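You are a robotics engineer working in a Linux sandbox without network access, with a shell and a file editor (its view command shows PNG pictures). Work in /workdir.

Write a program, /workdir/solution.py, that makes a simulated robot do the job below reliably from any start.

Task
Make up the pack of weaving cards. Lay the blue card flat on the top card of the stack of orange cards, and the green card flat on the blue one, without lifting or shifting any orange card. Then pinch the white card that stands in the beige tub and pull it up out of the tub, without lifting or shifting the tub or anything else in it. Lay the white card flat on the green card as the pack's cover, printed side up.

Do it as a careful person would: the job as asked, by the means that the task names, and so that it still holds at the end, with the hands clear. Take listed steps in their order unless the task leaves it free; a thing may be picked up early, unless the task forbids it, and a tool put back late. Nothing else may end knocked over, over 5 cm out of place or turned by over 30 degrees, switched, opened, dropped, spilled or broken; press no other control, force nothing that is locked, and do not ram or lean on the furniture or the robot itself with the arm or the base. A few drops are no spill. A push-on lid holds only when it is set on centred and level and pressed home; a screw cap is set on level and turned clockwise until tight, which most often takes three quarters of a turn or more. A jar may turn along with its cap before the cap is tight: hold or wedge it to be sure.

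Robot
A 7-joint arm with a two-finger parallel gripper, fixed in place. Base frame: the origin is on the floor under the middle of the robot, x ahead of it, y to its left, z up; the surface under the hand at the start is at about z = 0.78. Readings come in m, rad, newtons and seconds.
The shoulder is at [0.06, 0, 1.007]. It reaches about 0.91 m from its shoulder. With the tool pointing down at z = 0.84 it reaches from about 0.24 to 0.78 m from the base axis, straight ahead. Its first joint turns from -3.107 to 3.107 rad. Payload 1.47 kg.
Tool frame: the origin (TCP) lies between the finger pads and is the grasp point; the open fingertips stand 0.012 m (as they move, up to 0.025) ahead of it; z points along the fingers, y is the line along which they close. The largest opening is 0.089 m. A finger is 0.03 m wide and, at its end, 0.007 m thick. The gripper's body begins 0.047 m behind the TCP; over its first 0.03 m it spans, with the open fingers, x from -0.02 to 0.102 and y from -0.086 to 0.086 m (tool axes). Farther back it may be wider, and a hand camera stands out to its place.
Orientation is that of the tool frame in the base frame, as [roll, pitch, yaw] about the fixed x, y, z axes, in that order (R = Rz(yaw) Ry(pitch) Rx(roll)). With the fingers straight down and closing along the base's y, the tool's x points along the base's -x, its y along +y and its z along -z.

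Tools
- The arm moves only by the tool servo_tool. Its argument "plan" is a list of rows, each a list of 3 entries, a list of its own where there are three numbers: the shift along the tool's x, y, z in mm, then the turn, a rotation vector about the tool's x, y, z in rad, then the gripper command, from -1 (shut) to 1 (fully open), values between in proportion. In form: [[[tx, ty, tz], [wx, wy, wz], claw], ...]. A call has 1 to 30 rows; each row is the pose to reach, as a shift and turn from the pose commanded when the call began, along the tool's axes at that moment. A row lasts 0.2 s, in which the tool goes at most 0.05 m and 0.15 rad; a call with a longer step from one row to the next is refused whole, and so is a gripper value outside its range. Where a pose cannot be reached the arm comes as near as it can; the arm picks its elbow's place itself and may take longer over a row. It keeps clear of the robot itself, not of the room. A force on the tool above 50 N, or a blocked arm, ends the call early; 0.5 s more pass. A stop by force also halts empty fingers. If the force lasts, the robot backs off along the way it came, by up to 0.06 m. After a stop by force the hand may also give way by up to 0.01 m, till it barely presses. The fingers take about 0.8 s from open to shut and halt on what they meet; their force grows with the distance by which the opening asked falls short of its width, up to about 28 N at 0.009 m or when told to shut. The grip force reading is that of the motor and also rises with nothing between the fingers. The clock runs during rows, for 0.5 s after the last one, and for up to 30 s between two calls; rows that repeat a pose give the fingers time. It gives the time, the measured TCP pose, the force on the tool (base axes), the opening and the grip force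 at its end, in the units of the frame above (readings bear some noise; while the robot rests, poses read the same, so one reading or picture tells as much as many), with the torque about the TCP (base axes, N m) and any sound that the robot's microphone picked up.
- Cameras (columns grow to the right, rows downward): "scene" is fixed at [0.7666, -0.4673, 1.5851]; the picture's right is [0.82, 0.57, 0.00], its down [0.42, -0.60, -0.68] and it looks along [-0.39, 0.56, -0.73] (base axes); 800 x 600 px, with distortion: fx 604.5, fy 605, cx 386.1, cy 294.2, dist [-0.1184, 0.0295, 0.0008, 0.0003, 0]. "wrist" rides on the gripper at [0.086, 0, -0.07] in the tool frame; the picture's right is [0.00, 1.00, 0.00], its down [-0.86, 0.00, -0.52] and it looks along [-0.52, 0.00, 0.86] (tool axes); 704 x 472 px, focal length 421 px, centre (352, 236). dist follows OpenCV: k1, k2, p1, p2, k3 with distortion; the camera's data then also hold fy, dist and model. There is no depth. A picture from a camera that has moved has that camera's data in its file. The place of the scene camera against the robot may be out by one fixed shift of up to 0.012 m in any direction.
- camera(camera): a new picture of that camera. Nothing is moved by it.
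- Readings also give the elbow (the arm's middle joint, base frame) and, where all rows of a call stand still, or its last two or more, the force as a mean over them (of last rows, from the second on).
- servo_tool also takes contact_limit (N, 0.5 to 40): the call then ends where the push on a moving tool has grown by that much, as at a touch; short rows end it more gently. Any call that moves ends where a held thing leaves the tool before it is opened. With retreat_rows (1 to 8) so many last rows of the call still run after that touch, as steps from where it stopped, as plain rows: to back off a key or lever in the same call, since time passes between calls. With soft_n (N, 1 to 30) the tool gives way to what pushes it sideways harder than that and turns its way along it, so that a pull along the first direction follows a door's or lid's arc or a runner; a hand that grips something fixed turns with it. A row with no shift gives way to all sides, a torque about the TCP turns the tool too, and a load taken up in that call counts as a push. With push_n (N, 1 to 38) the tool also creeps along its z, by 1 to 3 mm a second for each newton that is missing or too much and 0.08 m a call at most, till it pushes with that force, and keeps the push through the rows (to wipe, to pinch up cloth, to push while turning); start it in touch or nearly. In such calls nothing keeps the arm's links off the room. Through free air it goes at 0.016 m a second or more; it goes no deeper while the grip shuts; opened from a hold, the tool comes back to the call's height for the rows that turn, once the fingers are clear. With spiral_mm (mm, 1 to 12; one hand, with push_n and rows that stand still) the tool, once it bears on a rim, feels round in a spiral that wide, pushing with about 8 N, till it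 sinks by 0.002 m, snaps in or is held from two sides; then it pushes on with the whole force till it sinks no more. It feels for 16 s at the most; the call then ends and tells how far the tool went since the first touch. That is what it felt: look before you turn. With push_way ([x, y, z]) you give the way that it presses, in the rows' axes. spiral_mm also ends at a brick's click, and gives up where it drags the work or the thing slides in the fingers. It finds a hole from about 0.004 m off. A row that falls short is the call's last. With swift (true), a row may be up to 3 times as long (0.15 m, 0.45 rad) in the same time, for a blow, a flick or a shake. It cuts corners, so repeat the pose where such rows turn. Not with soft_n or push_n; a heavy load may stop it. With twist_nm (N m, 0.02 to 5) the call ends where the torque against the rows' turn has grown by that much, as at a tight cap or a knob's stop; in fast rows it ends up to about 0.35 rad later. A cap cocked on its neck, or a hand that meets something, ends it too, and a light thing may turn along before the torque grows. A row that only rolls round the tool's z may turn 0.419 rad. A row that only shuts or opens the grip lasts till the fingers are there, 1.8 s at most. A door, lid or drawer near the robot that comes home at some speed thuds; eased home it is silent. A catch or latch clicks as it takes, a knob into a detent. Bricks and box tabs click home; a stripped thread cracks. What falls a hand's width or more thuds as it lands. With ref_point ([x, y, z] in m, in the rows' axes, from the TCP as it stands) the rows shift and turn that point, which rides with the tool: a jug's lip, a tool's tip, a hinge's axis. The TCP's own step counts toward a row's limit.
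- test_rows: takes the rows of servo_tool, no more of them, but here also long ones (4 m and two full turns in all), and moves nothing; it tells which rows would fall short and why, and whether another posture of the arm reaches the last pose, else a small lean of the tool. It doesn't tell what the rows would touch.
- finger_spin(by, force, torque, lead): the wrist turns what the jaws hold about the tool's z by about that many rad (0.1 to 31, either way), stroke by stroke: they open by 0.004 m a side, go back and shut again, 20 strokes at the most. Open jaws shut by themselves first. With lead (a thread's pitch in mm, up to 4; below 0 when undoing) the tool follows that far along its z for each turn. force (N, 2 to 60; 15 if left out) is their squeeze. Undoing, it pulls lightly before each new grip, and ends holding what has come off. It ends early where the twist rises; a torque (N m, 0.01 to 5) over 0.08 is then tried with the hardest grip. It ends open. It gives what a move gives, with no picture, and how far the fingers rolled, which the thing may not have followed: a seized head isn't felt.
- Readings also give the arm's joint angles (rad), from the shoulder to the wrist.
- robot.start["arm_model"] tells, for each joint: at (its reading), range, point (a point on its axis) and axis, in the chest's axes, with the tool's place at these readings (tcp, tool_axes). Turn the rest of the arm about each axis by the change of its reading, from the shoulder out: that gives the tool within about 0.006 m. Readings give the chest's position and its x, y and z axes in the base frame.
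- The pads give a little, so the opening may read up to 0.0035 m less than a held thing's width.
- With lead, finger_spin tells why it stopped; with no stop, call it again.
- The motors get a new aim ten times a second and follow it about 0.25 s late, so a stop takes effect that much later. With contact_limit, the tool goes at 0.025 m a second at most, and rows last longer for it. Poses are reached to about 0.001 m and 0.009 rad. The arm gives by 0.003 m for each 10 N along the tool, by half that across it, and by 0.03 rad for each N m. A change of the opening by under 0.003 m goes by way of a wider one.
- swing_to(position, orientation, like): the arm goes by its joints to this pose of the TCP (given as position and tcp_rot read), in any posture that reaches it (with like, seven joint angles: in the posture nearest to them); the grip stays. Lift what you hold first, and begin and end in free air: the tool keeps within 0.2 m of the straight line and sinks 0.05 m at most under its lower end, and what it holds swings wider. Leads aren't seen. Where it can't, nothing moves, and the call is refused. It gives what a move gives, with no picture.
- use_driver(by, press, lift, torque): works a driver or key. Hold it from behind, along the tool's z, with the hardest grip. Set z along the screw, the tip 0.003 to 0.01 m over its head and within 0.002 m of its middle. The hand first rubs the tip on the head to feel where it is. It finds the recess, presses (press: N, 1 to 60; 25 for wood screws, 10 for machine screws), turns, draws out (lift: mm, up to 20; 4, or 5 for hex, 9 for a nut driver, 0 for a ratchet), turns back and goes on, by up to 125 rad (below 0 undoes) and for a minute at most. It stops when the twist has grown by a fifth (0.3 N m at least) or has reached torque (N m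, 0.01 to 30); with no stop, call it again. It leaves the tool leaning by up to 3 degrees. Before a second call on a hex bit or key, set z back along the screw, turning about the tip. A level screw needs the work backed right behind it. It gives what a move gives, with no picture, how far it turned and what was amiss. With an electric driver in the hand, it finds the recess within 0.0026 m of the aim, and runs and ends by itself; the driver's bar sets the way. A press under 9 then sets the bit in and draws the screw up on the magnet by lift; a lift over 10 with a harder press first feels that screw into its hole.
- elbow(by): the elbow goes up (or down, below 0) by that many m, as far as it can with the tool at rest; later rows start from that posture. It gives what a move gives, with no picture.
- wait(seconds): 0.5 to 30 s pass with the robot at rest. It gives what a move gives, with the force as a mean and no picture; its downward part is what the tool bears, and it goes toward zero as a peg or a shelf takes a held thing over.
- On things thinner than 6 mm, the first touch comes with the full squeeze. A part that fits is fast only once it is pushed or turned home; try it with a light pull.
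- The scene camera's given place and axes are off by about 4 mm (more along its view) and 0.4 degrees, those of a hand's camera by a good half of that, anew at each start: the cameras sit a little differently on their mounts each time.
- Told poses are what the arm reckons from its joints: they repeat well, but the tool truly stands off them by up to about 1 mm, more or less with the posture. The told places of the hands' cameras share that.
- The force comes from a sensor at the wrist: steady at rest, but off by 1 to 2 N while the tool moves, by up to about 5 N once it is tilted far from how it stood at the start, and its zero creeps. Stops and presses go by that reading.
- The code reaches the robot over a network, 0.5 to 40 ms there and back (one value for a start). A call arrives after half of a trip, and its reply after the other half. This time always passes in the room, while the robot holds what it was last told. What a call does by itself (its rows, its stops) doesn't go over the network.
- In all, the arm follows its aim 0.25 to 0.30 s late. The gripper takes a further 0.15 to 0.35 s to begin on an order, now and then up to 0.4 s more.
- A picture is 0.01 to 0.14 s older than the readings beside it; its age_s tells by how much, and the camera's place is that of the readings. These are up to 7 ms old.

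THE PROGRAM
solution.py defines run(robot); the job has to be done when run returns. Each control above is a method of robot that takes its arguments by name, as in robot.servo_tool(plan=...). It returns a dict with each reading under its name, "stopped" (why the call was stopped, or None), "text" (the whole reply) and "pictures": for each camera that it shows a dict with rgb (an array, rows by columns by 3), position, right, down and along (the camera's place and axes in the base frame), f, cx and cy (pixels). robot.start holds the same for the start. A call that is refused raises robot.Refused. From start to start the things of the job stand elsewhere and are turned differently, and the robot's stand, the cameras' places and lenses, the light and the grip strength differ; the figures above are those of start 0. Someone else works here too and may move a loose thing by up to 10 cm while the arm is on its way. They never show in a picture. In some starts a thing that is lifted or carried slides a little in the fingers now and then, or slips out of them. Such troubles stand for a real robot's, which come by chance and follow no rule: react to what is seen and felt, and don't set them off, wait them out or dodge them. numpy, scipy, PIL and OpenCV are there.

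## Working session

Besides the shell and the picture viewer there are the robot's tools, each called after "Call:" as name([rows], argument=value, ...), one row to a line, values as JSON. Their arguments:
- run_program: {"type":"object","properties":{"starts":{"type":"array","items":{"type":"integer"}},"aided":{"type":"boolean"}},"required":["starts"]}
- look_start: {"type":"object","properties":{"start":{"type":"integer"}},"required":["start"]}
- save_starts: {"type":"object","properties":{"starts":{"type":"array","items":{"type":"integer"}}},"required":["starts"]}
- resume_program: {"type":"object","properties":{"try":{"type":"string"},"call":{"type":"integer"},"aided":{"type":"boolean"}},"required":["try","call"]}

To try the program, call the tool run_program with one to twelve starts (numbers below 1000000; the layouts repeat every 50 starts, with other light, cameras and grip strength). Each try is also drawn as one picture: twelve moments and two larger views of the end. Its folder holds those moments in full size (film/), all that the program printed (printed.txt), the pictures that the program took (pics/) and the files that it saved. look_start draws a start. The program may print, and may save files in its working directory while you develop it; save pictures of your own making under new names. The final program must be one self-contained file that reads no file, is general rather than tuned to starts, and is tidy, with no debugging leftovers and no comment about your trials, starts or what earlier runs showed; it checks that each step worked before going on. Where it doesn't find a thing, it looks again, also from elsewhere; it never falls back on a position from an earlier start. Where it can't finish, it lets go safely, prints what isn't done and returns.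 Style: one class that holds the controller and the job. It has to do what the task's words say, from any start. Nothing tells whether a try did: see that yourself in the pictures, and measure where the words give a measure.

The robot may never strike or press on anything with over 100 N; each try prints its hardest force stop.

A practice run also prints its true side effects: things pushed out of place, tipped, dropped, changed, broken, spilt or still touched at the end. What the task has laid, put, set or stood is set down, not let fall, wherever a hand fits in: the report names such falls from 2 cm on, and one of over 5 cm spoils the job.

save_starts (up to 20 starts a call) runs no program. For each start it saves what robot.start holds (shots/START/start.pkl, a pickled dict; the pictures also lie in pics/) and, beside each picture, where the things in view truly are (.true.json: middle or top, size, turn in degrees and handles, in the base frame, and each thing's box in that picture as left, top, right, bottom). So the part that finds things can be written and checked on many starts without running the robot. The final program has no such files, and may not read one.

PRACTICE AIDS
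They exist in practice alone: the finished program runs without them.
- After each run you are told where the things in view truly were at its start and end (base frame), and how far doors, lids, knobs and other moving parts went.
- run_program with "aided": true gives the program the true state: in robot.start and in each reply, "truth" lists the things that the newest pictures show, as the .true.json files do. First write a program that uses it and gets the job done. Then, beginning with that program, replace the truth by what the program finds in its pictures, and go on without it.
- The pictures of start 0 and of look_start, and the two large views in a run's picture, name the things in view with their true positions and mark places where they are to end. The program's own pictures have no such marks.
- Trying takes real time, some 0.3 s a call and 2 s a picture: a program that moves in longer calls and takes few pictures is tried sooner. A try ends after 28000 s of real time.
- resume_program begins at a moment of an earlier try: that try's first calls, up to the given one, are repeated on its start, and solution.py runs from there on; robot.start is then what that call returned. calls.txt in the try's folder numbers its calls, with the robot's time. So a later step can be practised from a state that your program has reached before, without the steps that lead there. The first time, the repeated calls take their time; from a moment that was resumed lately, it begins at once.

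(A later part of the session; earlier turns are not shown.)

View /workdir/runs/067_start150/film.png

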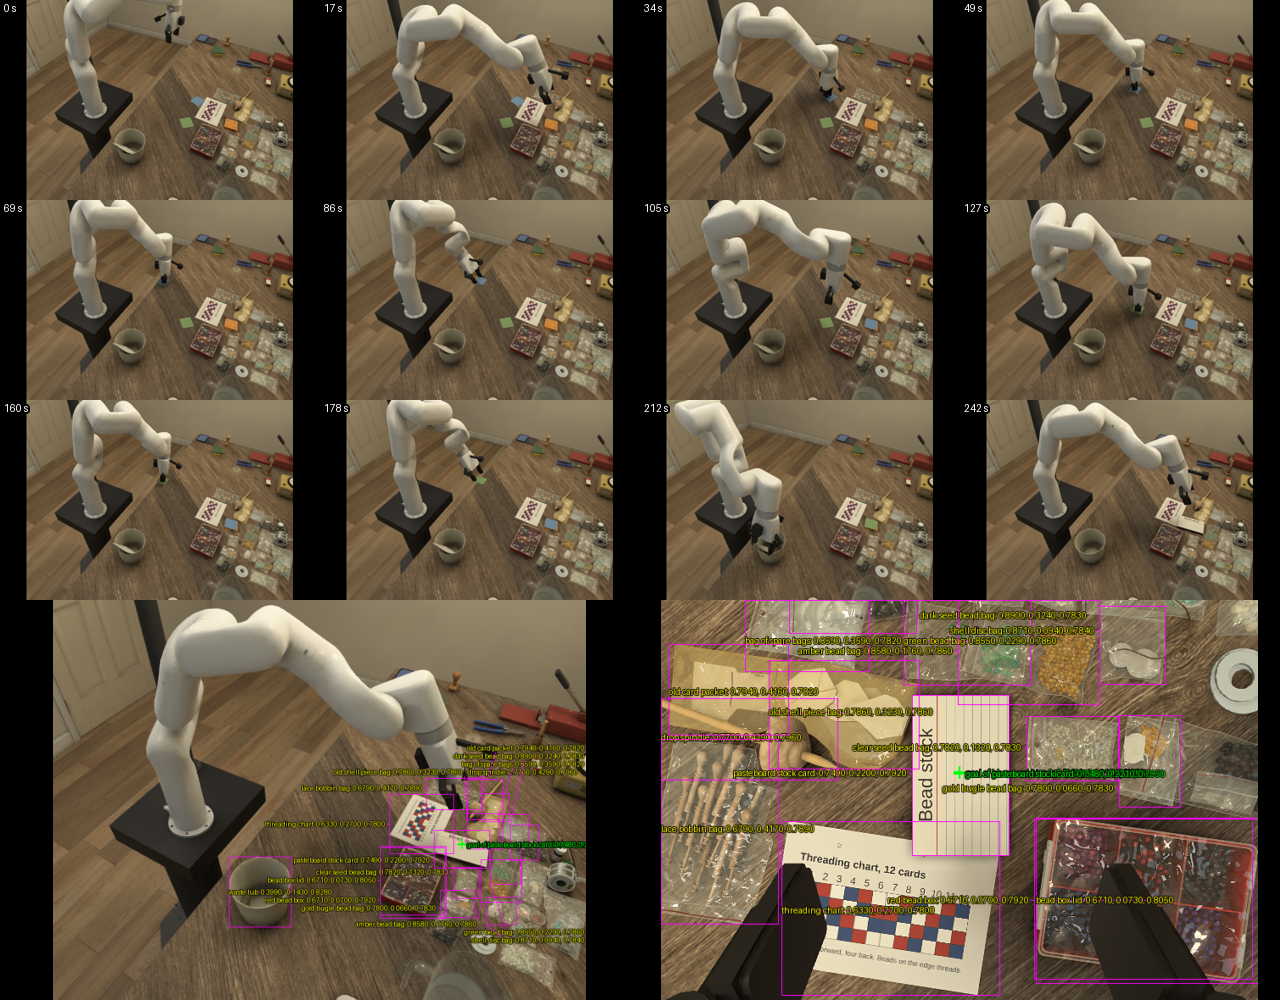

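Call:
run_program(starts=[151,152,153,154,155,156,157,158,159,160,161,162])

```text
start 151: the program ran to its end; ended at 302 s after 195 calls; force stops 0; side effects: none; picture: runs/068_start151/film.png
truly, at the start (base frame, m): blue card blank middle [0.392, 0.12, 0.78], turned -155.0 degrees; weaving card middle [0.749, 0.271, 0.789], turned -83.0 degrees; green card blank middle [0.299, 0.2, 0.78], turned -175.0 degrees; pasteboard stock card middle [0.476, 0.259, 0.845], turned -167.0 degrees; waste tub middle [0.45, 0.253, 0.828], turned 103.0 degrees; brass bead bangle middle [0.45, 0.253, 0.787], turned 103.0 degrees; bead box lid middle [0.671, 0.123, 0.805], turned to -0.0 degrees (shut 0.0, open 170.0); red bead box middle [0.671, 0.12, 0.792], turned -91.0 degrees
truly, at the end (base frame, m): pasteboard stock card middle [0.748, 0.271, 0.792], turned 7.0 degrees; waste tub middle [0.45, 0.253, 0.828], turned 103.0 degrees; threading chart middle [0.633, 0.32, 0.78], its own corners [[0.577, 0.41, 0.78], [0.571, 0.234, 0.78], [0.689, 0.23, 0.78], [0.695, 0.406, 0.78]], 100% lying open; bead box lid middle [0.671, 0.123, 0.805], turned to -0.0 degrees (shut 0.0, open 170.0); clear seed bead bag middle [0.782, 0.182, 0.783], turned -90.0 degrees; red bead box middle [0.671, 0.12, 0.792], turned -91.0 degrees; drop spindle middle [0.77, 0.479, 0.796], turned -13.0 degrees; old shell piece bag middle [0.786, 0.373, 0.786], turned -90.0 degrees; green bead bag middle [0.855, 0.279, 0.786], turned -90.0 degrees; amber bead bag middle [0.858, 0.226, 0.786], turned -90.0 degrees; gold bugle bead bag middle [0.78, 0.116, 0.783], turned -90.0 degrees; lace bobbin bag middle [0.679, 0.467, 0.789], turned -90.0 degrees; shell disc bag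 middle [0.871, 0.144, 0.784], turned -90.0 degrees; bag of spare bags middle [0.859, 0.409, 0.782], turned -90.0 degrees; old card packet middle [0.794, 0.466, 0.782], turned -90.0 degrees; dark seed bead bag middle [0.89, 0.374, 0.783], turned -90.0 degrees
truly, parts that move: bead box lid turns from 0 (shut) to 170 (open) degrees: -0 at the start, -0 to -0 on the way, -0 at the end; bead scale tare button slides from 0 (shut) to 2 (open) mm: -0 at the start, -0 to -0 on the way, -0 at the end
The pack is made up: blue, green and the white cover.

start 152: the program ran to its end; ended at 234 s after 167 calls; force stops 0; side effects: none; picture: runs/068_start152/film.png
truly, at the start (base frame, m): blue card blank middle [0.495, 0.203, 0.78], turned -42.0 degrees; weaving card middle [0.799, 0.221, 0.789], turned -83.0 degrees; green card blank middle [0.566, 0.032, 0.78], turned 104.0 degrees; pasteboard stock card middle [0.504, -0.138, 0.845], turned 139.0 degrees; waste tub middle [0.484, -0.12, 0.828], turned 49.0 degrees; brass bead bangle middle [0.484, -0.12, 0.787], turned 49.0 degrees; bead box lid middle [0.721, 0.073, 0.805], turned to -0.0 degrees (shut 0.0, open 170.0); red bead box middle [0.721, 0.07, 0.792], turned -91.0 degrees
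truly, at the end (base frame, m): pasteboard stock card middle [0.798, 0.221, 0.792], turned 6.0 degrees; waste tub middle [0.484, -0.12, 0.828], turned 49.0 degrees; threading chart middle [0.683, 0.27, 0.78], its own corners [[0.627, 0.36, 0.78], [0.621, 0.184, 0.78], [0.739, 0.18, 0.78], [0.745, 0.356, 0.78]], 100% lying open; bead box lid middle [0.721, 0.073, 0.805], turned to -0.0 degrees (shut 0.0, open 170.0); clear seed bead bag middle [0.832, 0.132, 0.783], turned -90.0 degrees; drop spindle middle [0.82, 0.429, 0.796], turned -13.0 degrees; red bead box middle [0.721, 0.07, 0.792], turned -91.0 degrees; old shell piece bag middle [0.836, 0.323, 0.786], turned -90.0 degrees; green bead bag middle [0.905, 0.229, 0.786], turned -90.0 degrees; amber bead bag middle [0.908, 0.176, 0.786], turned -90.0 degrees; gold bugle bead bag middle [0.83, 0.066, 0.783], turned -90.0 degrees; lace bobbin bag middle [0.729, 0.417, 0.789], turned -90.0 degrees; shell disc bag middle [0.921, 0.094, 0.784], turned -90.0 degrees; bag of spare bags middle [0.909, 0.359, 0.782], turned -90.0 degrees; dark seed bead bag middle [0.94, 0.324, 0.783], turned -90.0 degrees; old card packet middle [0.844, 0.416, 0.782], turned -90.0 degrees
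truly, parts that move: bead box lid turns from 0 (shut) to 170 (open) degrees: -0 at the start, -0 to -0 on the way, -0 at the end; bead scale tare button slides from 0 (shut) to 2 (open) mm: -0 at the start, -0 to -0 on the way, -0 at the end
The pack is made up: blue, green and the white cover.

start 153: the program ran to its end; ended at 210 s after 150 calls; force stops 0; side effects: none; picture: runs/068_start153/film.png
truly, at the start (base frame, m): blue card blank middle [0.436, 0.4, 0.78], turned -55.0 degrees; weaving card middle [0.699, 0.221, 0.789], turned -83.0 degrees; green card blank middle [0.405, 0.244, 0.78], turned -114.0 degrees; pasteboard stock card middle [0.426, 0.037, 0.845], turned 62.0 degrees; waste tub middle [0.439, 0.061, 0.828], turned -28.0 degrees; brass bead bangle middle [0.439, 0.061, 0.787], turned -28.0 degrees; bead box lid middle [0.621, 0.073, 0.805], turned to -0.0 degrees (shut 0.0, open 170.0); red bead box middle [0.621, 0.07, 0.792], turned -91.0 degrees
truly, at the end (base frame, m): pasteboard stock card middle [0.699, 0.221, 0.792], turned 7.0 degrees; waste tub middle [0.439, 0.061, 0.828], turned -28.0 degrees; threading chart middle [0.583, 0.27, 0.78], its own corners [[0.527, 0.36, 0.78], [0.521, 0.184, 0.78], [0.639, 0.18, 0.78], [0.645, 0.356, 0.78]], 100% lying open; bead box lid middle [0.621, 0.073, 0.805], turned to -0.0 degrees (shut 0.0, open 170.0); clear seed bead bag middle [0.732, 0.132, 0.783], turned -90.0 degrees; drop spindle middle [0.72, 0.429, 0.796], turned -13.0 degrees; red bead box middle [0.621, 0.07, 0.792], turned -91.0 degrees; old shell piece bag middle [0.736, 0.323, 0.786], turned -90.0 degrees; green bead bag middle [0.805, 0.229, 0.786], turned -90.0 degrees; amber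 bead bag middle [0.808, 0.176, 0.786], turned -90.0 degrees; gold bugle bead bag middle [0.73, 0.066, 0.783], turned -90.0 degrees; lace bobbin bag middle [0.629, 0.417, 0.789], turned -90.0 degrees; shell disc bag middle [0.821, 0.094, 0.784], turned -90.0 degrees; bag of spare bags middle [0.809, 0.359, 0.782], turned -90.0 degrees; dark seed bead bag middle [0.84, 0.324, 0.783], turned -90.0 degrees; old card packet middle [0.744, 0.416, 0.782], turned -90.0 degrees
truly, parts that move: bead box lid turns from 0 (shut) to 170 (open) degrees: -0 at the start, -0 to -0 on the way, -0 at the end; bead scale tare button slides from 0 (shut) to 2 (open) mm: -0 at the start, -0 to -0 on the way, -0 at the end
The pack is made up: blue, green and the white cover.

start 154: the program ran to its end; ended at 193 s after 142 calls; force stops 0; side effects: none; picture: runs/068_start154/film.png
truly, at the start (base frame, m): blue card blank middle [0.532, 0.298, 0.78], turned -158.0 degrees; weaving card middle [0.799, 0.271, 0.789], turned -83.0 degrees; green card blank middle [0.38, 0.298, 0.78], turned 88.0 degrees; pasteboard stock card middle [0.588, 0.101, 0.845], turned -144.0 degrees; waste tub middle [0.566, 0.085, 0.828], turned 126.0 degrees; brass bead bangle middle [0.566, 0.085, 0.787], turned 126.0 degrees; bead box lid middle [0.721, 0.123, 0.805], turned to -0.0 degrees (shut 0.0, open 170.0); threading chart middle [0.683, 0.32, 0.78], its own corners [[0.627, 0.41, 0.78], [0.621, 0.234, 0.78], [0.739, 0.23, 0.78], [0.745, 0.406, 0.78]], 100% lying open; red bead box middle [0.721, 0.12, 0.792], turned -91.0 degrees; weaving card middle [0.799, 0.272, 0.788], turned -83.0 degrees; weaving card middle [0.8, 0.271, 0.787], turned -84.0 degrees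; weaving card middle [0.802, 0.27, 0.783], turned -80.0 degrees; weaving card middle [0.803, 0.269, 0.781], turned -77.0 degrees; weaving card middle [0.803, 0.269, 0.78], turned -73.0 degrees
truly, at the end (base frame, m): pasteboard stock card middle [0.799, 0.271, 0.792], turned 6.0 degrees; waste tub middle [0.566, 0.085, 0.828], turned 126.0 degrees; threading chart middle [0.683, 0.32, 0.78], its own corners [[0.627, 0.41, 0.78], [0.621, 0.234, 0.78], [0.739, 0.23, 0.78], [0.745, 0.406, 0.78]], 100% lying open; bead box lid middle [0.721, 0.123, 0.805], turned to -0.0 degrees (shut 0.0, open 170.0); clear seed bead bag middle [0.832, 0.182, 0.783], turned -90.0 degrees; red bead box middle [0.721, 0.12, 0.792], turned -91.0 degrees; drop spindle middle [0.82, 0.479, 0.796], turned -13.0 degrees; old shell piece bag middle [0.836, 0.373, 0.786], turned -90.0 degrees; green bead bag middle [0.905, 0.279, 0.786], turned -90.0 degrees; amber bead bag middle [0.908, 0.226, 0.786], turned -90.0 degrees; gold bugle bead bag middle [0.83, 0.116, 0.783], turned -90.0 degrees; lace bobbin bag middle [0.729, 0.467, 0.789], turned -90.0 degrees; shell disc bag middle [0.921, 0.144, 0.784], turned -90.0 degrees; bag of spare bags middle [0.909, 0.409, 0.782], turned -90.0 degrees; dark seed bead bag middle [0.94, 0.374, 0.783], turned -90.0 degrees; old card packet middle [0.844, 0.466, 0.782], turned -90.0 degrees
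truly, parts that move: bead box lid turns from 0 (shut) to 170 (open) degrees: -0 at the start, -0 to -0 on the way, -0 at the end
The pack is made up: blue, green and the white cover.

start 155: the program ran to its end; ended at 384 s after 268 calls; force stops 0; side effects: none; picture: runs/068_start155/film.png
truly, at the start (base frame, m): blue card blank middle [0.433, 0.568, 0.78], turned -9.0 degrees; weaving card middle [0.749, 0.271, 0.789], turned -83.0 degrees; green card blank middle [0.482, 0.219, 0.78], turned -142.0 degrees; pasteboard stock card middle [0.345, -0.035, 0.845], turned 1.0 degrees; waste tub middle [0.372, -0.034, 0.828], turned -89.0 degrees; brass bead bangle middle [0.372, -0.034, 0.787], turned -89.0 degrees; bead box lid middle [0.671, 0.123, 0.805], turned to -0.0 degrees (shut 0.0, open 170.0); red bead box middle [0.671, 0.12, 0.792], turned -91.0 degrees
truly, at the end (base frame, m): pasteboard stock card middle [0.749, 0.271, 0.792], turned 7.0 degrees; waste tub middle [0.372, -0.034, 0.828], turned -89.0 degrees; weaving card middle [0.752, 0.27, 0.783], turned -79.0 degrees; weaving card middle [0.752, 0.27, 0.782], turned -81.0 degrees; weaving card middle [0.753, 0.269, 0.781], turned -77.0 degrees; weaving card middle [0.753, 0.269, 0.78], turned -73.0 degrees; threading chart middle [0.633, 0.32, 0.78], its own corners [[0.577, 0.41, 0.78], [0.571, 0.235, 0.78], [0.689, 0.23, 0.78], [0.695, 0.406, 0.78]], 100% lying open; bead box lid middle [0.671, 0.123, 0.805], turned to -0.0 degrees (shut 0.0, open 170.0); clear seed bead bag middle [0.782, 0.182, 0.783], turned -90.0 degrees; red bead box middle [0.671, 0.12, 0.792], turned -91.0 degrees; drop spindle middle [0.77, 0.479, 0.796], turned -13.0 degrees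; old shell piece bag middle [0.786, 0.373, 0.786], turned -90.0 degrees; green bead bag middle [0.855, 0.279, 0.786], turned -90.0 degrees; amber bead bag middle [0.857, 0.226, 0.786], turned -90.0 degrees; gold bugle bead bag middle [0.78, 0.116, 0.783], turned -90.0 degrees; lace bobbin bag middle [0.679, 0.467, 0.789], turned -90.0 degrees
truly, parts that move: bead box lid turns from 0 (shut) to 170 (open) degrees: -0 at the start, -0 to -0 on the way, -0 at the end; bead scale tare button slides from 0 (shut) to 2 (open) mm: -0 at the start, -0 to -0 on the way, -0 at the end
The blue card: the card has left the fingers.
The white card: it is not in the fingers.
The pack is made up: blue, green and the white cover.

start 156: the program ran to its end; ended at 180 s after 141 calls; force stops 0; side effects: none; picture: runs/068_start156/film.png
truly, at the start (base frame, m): blue card blank middle [0.405, 0.448, 0.78], turned 145.0 degrees; weaving card middle [0.799, 0.321, 0.789], turned -83.0 degrees; green card blank middle [0.488, 0.435, 0.78], turned -113.0 degrees; pasteboard stock card middle [0.524, 0.172, 0.845], turned -43.0 degrees; waste tub middle [0.543, 0.154, 0.828], turned -133.0 degrees
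truly, at the end (base frame, m): pasteboard stock card middle [0.798, 0.321, 0.792], turned 7.0 degrees; waste tub middle [0.543, 0.154, 0.828], turned -133.0 degrees; threading chart middle [0.683, 0.37, 0.78], its own corners [[0.627, 0.46, 0.78], [0.621, 0.284, 0.78], [0.739, 0.28, 0.78], [0.745, 0.456, 0.78]], 100% lying open; bead box lid middle [0.721, 0.173, 0.805], turned to -0.0 degrees (shut 0.0, open 170.0); clear seed bead bag middle [0.832, 0.232, 0.783], turned -90.0 degrees; drop spindle middle [0.82, 0.529, 0.796], turned -13.0 degrees; red bead box middle [0.721, 0.17, 0.792], turned -91.0 degrees; old shell piece bag middle [0.836, 0.423, 0.786], turned -90.0 degrees; green bead bag middle [0.905, 0.329, 0.786], turned -90.0 degrees; amber bead bag middle [0.908, 0.276, 0.786], turned -90.0 degrees; gold bugle bead bag middle [0.83, 0.166, 0.783], turned -90.0 degrees; lace bobbin bag middle [0.729, 0.517, 0.789], turned -90.0 degrees; shell disc bag middle [0.921, 0.194, 0.784], turned -90.0 degrees; bag of spare bags middle [0.909, 0.459, 0.782], turned -90.0 degrees; dark seed bead bag middle [0.94, 0.424, 0.783], turned -90.0 degrees; old card packet middle [0.844, 0.516, 0.782], turned -90.0 degrees
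truly, parts that move: bead box lid turns from 0 (shut) to 170 (open) degrees: -0 at the start, -0 to -0 on the way, -0 at the end
The pack is made up: blue, green and the white cover.

start 157: the program ran to its end; ended at 202 s after 143 calls; force stops 0; side effects: none; picture: runs/068_start157/film.png
truly, at the start (base frame, m): blue card blank middle [0.386, 0.365, 0.78], turned 49.0 degrees; weaving card middle [0.799, 0.221, 0.789], turned -83.0 degrees; green card blank middle [0.507, 0.255, 0.78], turned -4.0 degrees; pasteboard stock card middle [0.46, -0.173, 0.845], turned 156.0 degrees; waste tub middle [0.436, -0.162, 0.828], turned 66.0 degrees
truly, at the end (base frame, m): pasteboard stock card middle [0.8, 0.22, 0.792], turned 7.0 degrees; waste tub middle [0.436, -0.162, 0.828], turned 66.0 degrees; threading chart middle [0.683, 0.27, 0.78], its own corners [[0.627, 0.36, 0.78], [0.621, 0.184, 0.78], [0.739, 0.18, 0.78], [0.745, 0.356, 0.78]], 100% lying open; bead box lid middle [0.721, 0.073, 0.805], turned to -0.0 degrees (shut 0.0, open 170.0); clear seed bead bag middle [0.832, 0.132, 0.783], turned -90.0 degrees; drop spindle middle [0.82, 0.429, 0.796], turned -13.0 degrees; red bead box middle [0.721, 0.07, 0.792], turned -91.0 degrees; old shell piece bag middle [0.836, 0.323, 0.786], turned -90.0 degrees; green bead bag middle [0.905, 0.229, 0.786], turned -90.0 degrees; amber bead bag middle [0.908, 0.176, 0.786], turned -90.0 degrees; gold bugle bead bag middle [0.83, 0.066, 0.783], turned -90.0 degrees; lace bobbin bag middle [0.729, 0.417, 0.789], turned -90.0 degrees; shell disc bag middle [0.921, 0.094, 0.784], turned -90.0 degrees; bag of spare bags middle [0.909, 0.359, 0.782], turned -90.0 degrees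; dark seed bead bag middle [0.94, 0.324, 0.783], turned -90.0 degrees; old card packet middle [0.844, 0.416, 0.782], turned -90.0 degrees
truly, parts that move: bead box lid turns from 0 (shut) to 170 (open) degrees: -0 at the start, -0 to -0 on the way, -0 at the end; bead scale tare button slides from 0 (shut) to 2 (open) mm: -0 at the start, -0 to -0 on the way, -0 at the end
The pack is made up: blue, green and the white cover.

start 158: the program ran to its end; ended at 236 s after 159 calls; force stops 0; side effects: none; picture: runs/068_start158/film.png
truly, at the start (base frame, m): blue card blank middle [0.402, 0.369, 0.78], turned -162.0 degrees; weaving card middle [0.749, 0.221, 0.789], turned -83.0 degrees; green card blank middle [0.306, -0.036, 0.78], turned 120.0 degrees; pasteboard stock card middle [0.471, 0.11, 0.845], turned 142.0 degrees; waste tub middle [0.45, 0.126, 0.828], turned 52.0 degrees; threading chart middle [0.633, 0.27, 0.78], its own corners [[0.577, 0.36, 0.78], [0.571, 0.184, 0.78], [0.689, 0.18, 0.78], [0.695, 0.356, 0.78]], 100% lying open; lace bobbin bag middle [0.679, 0.417, 0.789], turned -90.0 degrees
truly, at the end (base frame, m): pasteboard stock card middle [0.748, 0.221, 0.792], turned 6.0 degrees; waste tub middle [0.45, 0.126, 0.828], turned 52.0 degrees; weaving card middle [0.752, 0.22, 0.783], turned -80.0 degrees; weaving card middle [0.753, 0.219, 0.781], turned -77.0 degrees; weaving card middle [0.753, 0.219, 0.78], turned -73.0 degrees; threading chart middle [0.633, 0.27, 0.78], its own corners [[0.577, 0.36, 0.78], [0.571, 0.184, 0.78], [0.689, 0.18, 0.78], [0.695, 0.356, 0.78]], 100% lying open; bead box lid middle [0.671, 0.073, 0.805], turned to -0.0 degrees (shut 0.0, open 170.0); clear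 seed bead bag middle [0.782, 0.132, 0.783], turned -90.0 degrees; drop spindle middle [0.77, 0.429, 0.796], turned -13.0 degrees; old shell piece bag middle [0.786, 0.323, 0.786], turned -90.0 degrees; red bead box middle [0.671, 0.07, 0.792], turned -91.0 degrees; green bead bag middle [0.855, 0.229, 0.786], turned -90.0 degrees; amber bead bag middle [0.858, 0.176, 0.786], turned -90.0 degrees; gold bugle bead bag middle [0.78, 0.066, 0.783], turned -90.0 degrees; lace bobbin bag middle [0.679, 0.417, 0.789], turned -90.0 degrees; shell disc bag middle [0.871, 0.094, 0.784], turned -90.0 degrees
truly, parts that move: bead box lid turns from 0 (shut) to 170 (open) degrees: -0 at the start, -0 to -0 on the way, -0 at the end
The pack is made up: blue, green and the white cover.

start 159: the program ran to its end; ended at 173 s after 134 calls; force stops 0; side effects: none; picture: runs/068_start159/film.png
truly, at the start (base frame, m): blue card blank middle [0.459, 0.485, 0.78], turned -82.0 degrees; weaving card middle [0.749, 0.321, 0.789], turned -83.0 degrees; green card blank middle [0.318, 0.385, 0.78], turned -101.0 degrees; pasteboard stock card middle [0.508, -0.064, 0.845], turned -60.0 degrees; waste tub middle [0.521, -0.087, 0.828], turned -150.0 degrees
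truly, at the end (base frame, m): pasteboard stock card middle [0.749, 0.321, 0.792], turned 7.0 degrees; waste tub middle [0.521, -0.087, 0.828], turned -150.0 degrees; weaving card middle [0.753, 0.319, 0.781], turned -77.0 degrees; threading chart middle [0.633, 0.37, 0.78], its own corners [[0.577, 0.46, 0.78], [0.571, 0.284, 0.78], [0.689, 0.28, 0.78], [0.695, 0.456, 0.78]], 100% lying open; bead box lid middle [0.671, 0.173, 0.805], turned to -0.0 degrees (shut 0.0, open 170.0); clear seed bead bag middle [0.782, 0.232, 0.783], turned -90.0 degrees; drop spindle middle [0.77, 0.529, 0.796], turned -13.0 degrees; red bead box middle [0.671, 0.17, 0.792], turned -91.0 degrees; old shell piece bag middle [0.786, 0.423, 0.786], turned -90.0 degrees; green bead bag middle [0.855, 0.329, 0.786], turned -90.0 degrees; amber bead bag middle [0.858, 0.276, 0.786], turned -90.0 degrees; gold bugle bead bag middle [0.78, 0.166, 0.783], turned -90.0 degrees; lace bobbin bag middle [0.679, 0.517, 0.789], turned -90.0 degrees; shell disc bag middle [0.871, 0.194, 0.784], turned -90.0 degrees; bag of spare bags middle [0.859, 0.459, 0.782], turned -90.0 degrees; dark seed bead bag middle [0.89, 0.424, 0.783], turned -90.0 degrees
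truly, parts that move: bead box lid turns from 0 (shut) to 170 (open) degrees: -0 at the start, -0 to -0 on the way, -0 at the end; bead scale tare button slides from 0 (shut) to 2 (open) mm: -0 at the start, -0 to -0 on the way, -0 at the end
The pack is made up: blue, green and the white cover.

start 160: the program ran to its end; ended at 209 s after 150 calls; force stops 0; side effects: none; picture: runs/068_start160/film.png
truly, at the start (base frame, m): blue card blank middle [0.46, 0.404, 0.78], turned 179.0 degrees; weaving card middle [0.699, 0.271, 0.789], turned -83.0 degrees; green card blank middle [0.372, 0.349, 0.78], turned 174.0 degrees; pasteboard stock card middle [0.397, 0.12, 0.845], turned 31.0 degrees; waste tub middle [0.42, 0.134, 0.828], turned -59.0 degrees; brass bead bangle middle [0.42, 0.134, 0.787], turned -59.0 degrees; bead box lid middle [0.621, 0.123, 0.805], turned to -0.0 degrees (shut 0.0, open 170.0); red bead box middle [0.621, 0.12, 0.792], turned -91.0 degrees
truly, at the end (base frame, m): pasteboard stock card middle [0.698, 0.271, 0.792], turned 7.0 degrees; waste tub middle [0.42, 0.134, 0.828], turned -59.0 degrees; threading chart middle [0.583, 0.32, 0.78], its own corners [[0.527, 0.41, 0.78], [0.521, 0.235, 0.78], [0.639, 0.23, 0.78], [0.645, 0.406, 0.78]], 100% lying open; bead box lid middle [0.621, 0.123, 0.805], turned to -0.0 degrees (shut 0.0, open 170.0); clear seed bead bag middle [0.732, 0.182, 0.783], turned -90.0 degrees; red bead box middle [0.621, 0.12, 0.792], turned -91.0 degrees; drop spindle middle [0.72, 0.479, 0.796], turned -13.0 degrees; old shell piece bag middle [0.736, 0.373, 0.786], turned -90.0 degrees; green bead bag middle [0.805, 0.279, 0.786], turned -90.0 degrees; amber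 bead bag middle [0.807, 0.226, 0.786], turned -90.0 degrees; gold bugle bead bag middle [0.73, 0.116, 0.783], turned -90.0 degrees; lace bobbin bag middle [0.629, 0.467, 0.789], turned -90.0 degrees; shell disc bag middle [0.821, 0.144, 0.784], turned -90.0 degrees; bag of spare bags middle [0.809, 0.409, 0.782], turned -90.0 degrees; dark seed bead bag middle [0.84, 0.374, 0.783], turned -90.0 degrees; old card packet middle [0.744, 0.466, 0.782], turned -90.0 degrees
truly, parts that move: bead box lid turns from 0 (shut) to 170 (open) degrees: -0 at the start, -0 to -0 on the way, -0 at the end; bead scale tare button slides from 0 (shut) to 2 (open) mm: -0 at the start, -0 to -0 on the way, -0 at the end
The pack is made up: blue, green and the white cover.

start 161: the program ran to its end; ended at 218 s after 152 calls; force stops 0; side effects: none; picture: runs/068_start161/film.png
truly, at the start (base frame, m): blue card blank middle [0.481, 0.286, 0.78], turned 59.0 degrees; weaving card middle [0.699, 0.271, 0.789], turned -83.0 degrees; green card blank middle [0.365, 0.223, 0.78], turned -66.0 degrees; pasteboard stock card middle [0.377, -0.114, 0.845], turned 59.0 degrees; waste tub middle [0.391, -0.091, 0.828], turned -31.0 degrees; brass bead bangle middle [0.391, -0.091, 0.787], turned -31.0 degrees; bead dish middle [0.45, -0.42, 0.796], turned -90.0 degrees; blue bead jar lid middle [0.3, -0.46, 0.837], turned -90.0 degrees; bead scale middle [0.69, -0.27, 0.789], turned -90.0 degrees; measuring jug middle [0.76, -0.128, 0.852], turned -180.0 degrees; blue bead jar middle [0.3, -0.46, 0.81], turned -90.0 degrees; bead box lid middle [0.621, 0.123, 0.805], turned to -0.0 degrees (shut 0.0, open 170.0); red bead box middle [0.621, 0.12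, 0.792], turned -91.0 degrees; resin pendant mould middle [0.59, -0.46, 0.785], turned -82.0 degrees; black bead bag middle [0.73, 0.065, 0.786], turned -90.0 degrees
truly, at the end (base frame, m): pasteboard stock card middle [0.698, 0.271, 0.792], turned 7.0 degrees; waste tub middle [0.391, -0.091, 0.828], turned -31.0 degrees; weaving card middle [0.703, 0.269, 0.781], turned -77.0 degrees; weaving card middle [0.703, 0.269, 0.78], turned -73.0 degrees; threading chart middle [0.583, 0.32, 0.78], its own corners [[0.527, 0.41, 0.78], [0.521, 0.235, 0.78], [0.639, 0.23, 0.78], [0.645, 0.406, 0.78]], 100% lying open; bead box lid middle [0.621, 0.123, 0.805], turned to -0.0 degrees (shut 0.0, open 170.0); clear seed bead bag middle [0.732, 0.182, 0.783], turned -90.0 degrees; red bead box middle [0.621, 0.12, 0.792], turned -91.0 degrees; drop spindle middle [0.72, 0.479, 0.796], turned -13.0 degrees; old shell piece bag middle [0.736, 0.373, 0.786], turned -90.0 degrees; green bead bag middle [0.805, 0.279, 0.786], turned -90.0 degrees; amber bead bag middle [0.807, 0.226, 0.786], turned -90.0 degrees; gold bugle bead bag middle [0.73, 0.116, 0.783], turned -90.0 degrees; lace bobbin bag middle [0.629, 0.467, 0.789], turned -90.0 degrees; shell disc bag middle [0.821, 0.144, 0.784], turned -90.0 degrees; bag of spare bags middle [0.809, 0.409, 0.782], turned -90.0 degrees
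truly, parts that move: bead box lid turns from 0 (shut) to 170 (open) degrees: -0 at the start, -0 to -0 on the way, -0 at the end; bead scale tare button slides from 0 (shut) to 2 (open) mm: -0 at the start, -0 to -0 on the way, -0 at the end
The pack is made up: blue, green and the white cover.

start 162: the program ran to its end; ended at 202 s after 150 calls; force stops 0; side effects: none; picture: runs/068_start162/film.png
truly, at the start (base frame, m): blue card blank middle [0.54, 0.389, 0.78], turned -7.0 degrees; weaving card middle [0.749, 0.321, 0.789], turned -83.0 degrees; green card blank middle [0.351, 0.347, 0.78], turned -127.0 degrees; pasteboard stock card middle [0.399, 0.093, 0.845], turned -28.0 degrees; waste tub middle [0.422, 0.08, 0.828], turned -118.0 degrees
truly, at the end (base frame, m): pasteboard stock card middle [0.749, 0.319, 0.792], turned 6.0 degrees; waste tub middle [0.422, 0.08, 0.828], turned -118.0 degrees; threading chart middle [0.633, 0.37, 0.78], its own corners [[0.577, 0.46, 0.78], [0.571, 0.284, 0.78], [0.689, 0.28, 0.78], [0.695, 0.456, 0.78]], 100% lying open; bead box lid middle [0.671, 0.173, 0.805], turned to -0.0 degrees (shut 0.0, open 170.0); clear seed bead bag middle [0.782, 0.232, 0.783], turned -90.0 degrees; red bead box middle [0.671, 0.17, 0.792], turned -91.0 degrees; drop spindle middle [0.77, 0.529, 0.796], turned -13.0 degrees; old shell piece bag middle [0.786, 0.423, 0.786], turned -90.0 degrees; green bead bag middle [0.855, 0.329, 0.786], turned -90.0 degrees; amber bead bag middle [0.858, 0.276, 0.786], turned -90.0 degrees; gold bugle bead bag middle [0.78, 0.166, 0.783], turned -90.0 degrees; lace bobbin bag middle [0.679, 0.517, 0.789], turned -90.0 degrees; shell disc bag middle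 [0.871, 0.194, 0.784], turned -90.0 degrees; bag of spare bags middle [0.859, 0.459, 0.782], turned -90.0 degrees; dark seed bead bag middle [0.89, 0.424, 0.783], turned -90.0 degrees; old card packet middle [0.794, 0.516, 0.782], turned -90.0 degrees
truly, parts that move: bead box lid turns from 0 (shut) to 170 (open) degrees: -0 at the start, -0 to -0 on the way, -0 at the end
The pack is made up: blue, green and the white cover.
```

View /workdir/runs/068_start155/film.png

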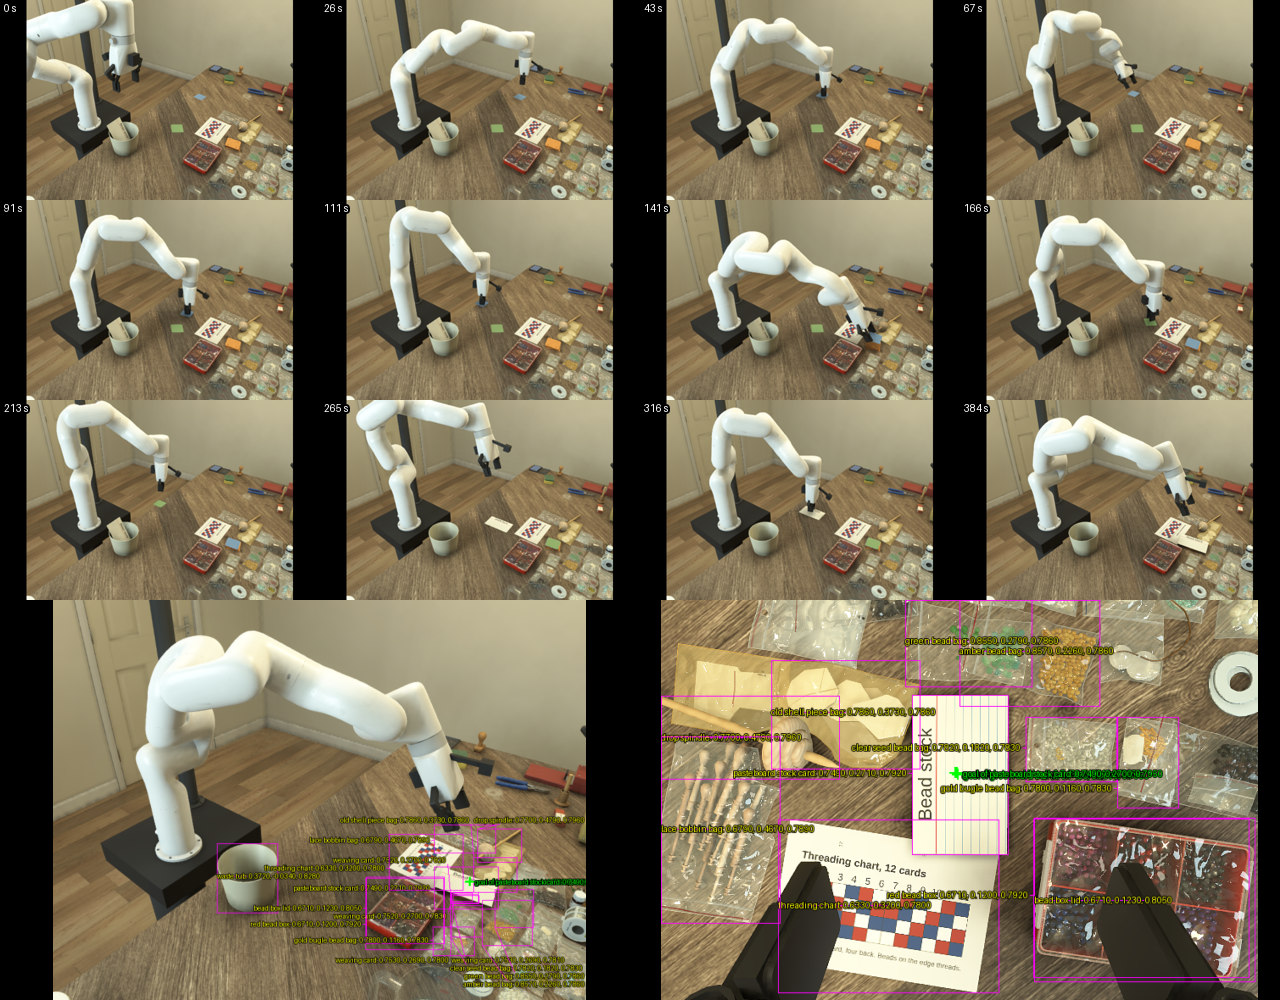

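```bash
cd /workdir && cat dev/film.py; ls runs/068_start155 runs/068_start155/pics | head -30; ls runs/068_start155/pics | grep -c wrist.png; cat runs/068_start155/printed.txt; head -5 runs/068_start155/calls.txt
```

```text
import glob,cv2,numpy as np,sys
d,a,b,out=sys.argv[1],int(sys.argv[2]),int(sys.argv[3]),sys.argv[4]
cols=int(sys.argv[5]) if len(sys.argv)>5 else 4
fs=sorted(glob.glob(f"/workdir/runs/{d}/pics/*wrist.png"))[a:b]
w=1408//cols; h=w*472//704
ims=[cv2.putText(cv2.resize(cv2.imread(f),(w,h),interpolation=cv2.INTER_AREA),f"{a+i}:"+f[-13:-10],(5,20),0,0.6,(0,255,255),2) for i,f in enumerate(fs)]
while len(ims)%cols: ims.append(np.zeros_like(ims[0]))
cv2.imwrite(out,np.vstack([np.hstack(ims[i:i+cols]) for i in range(0,len(ims),cols)]))
runs/068_start155:
calls.txt
film
film.png
pics
printed.txt
solution.py

runs/068_start155/pics:
000_scene.json
000_scene.png
000_wrist.json
000_wrist.png
003_wrist.json
003_wrist.png
007_wrist.json
007_wrist.png
011_wrist.json
011_wrist.png
014_wrist.json
014_wrist.png
018_wrist.json
018_wrist.png
023_wrist.json
023_wrist.png
028_wrist.json
028_wrist.png
033_wrist.json
033_wrist.png
038_wrist.json
64
The blue card: the card has left the fingers.
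The white card: it is not in the fingers.
The pack is made up: blue, green and the white cover.
1 3.1 s swing_to
2 3.9 s servo_tool
3 3.9 s camera
4 6.1 s swing_to
5 6.9 s servo_tool
```

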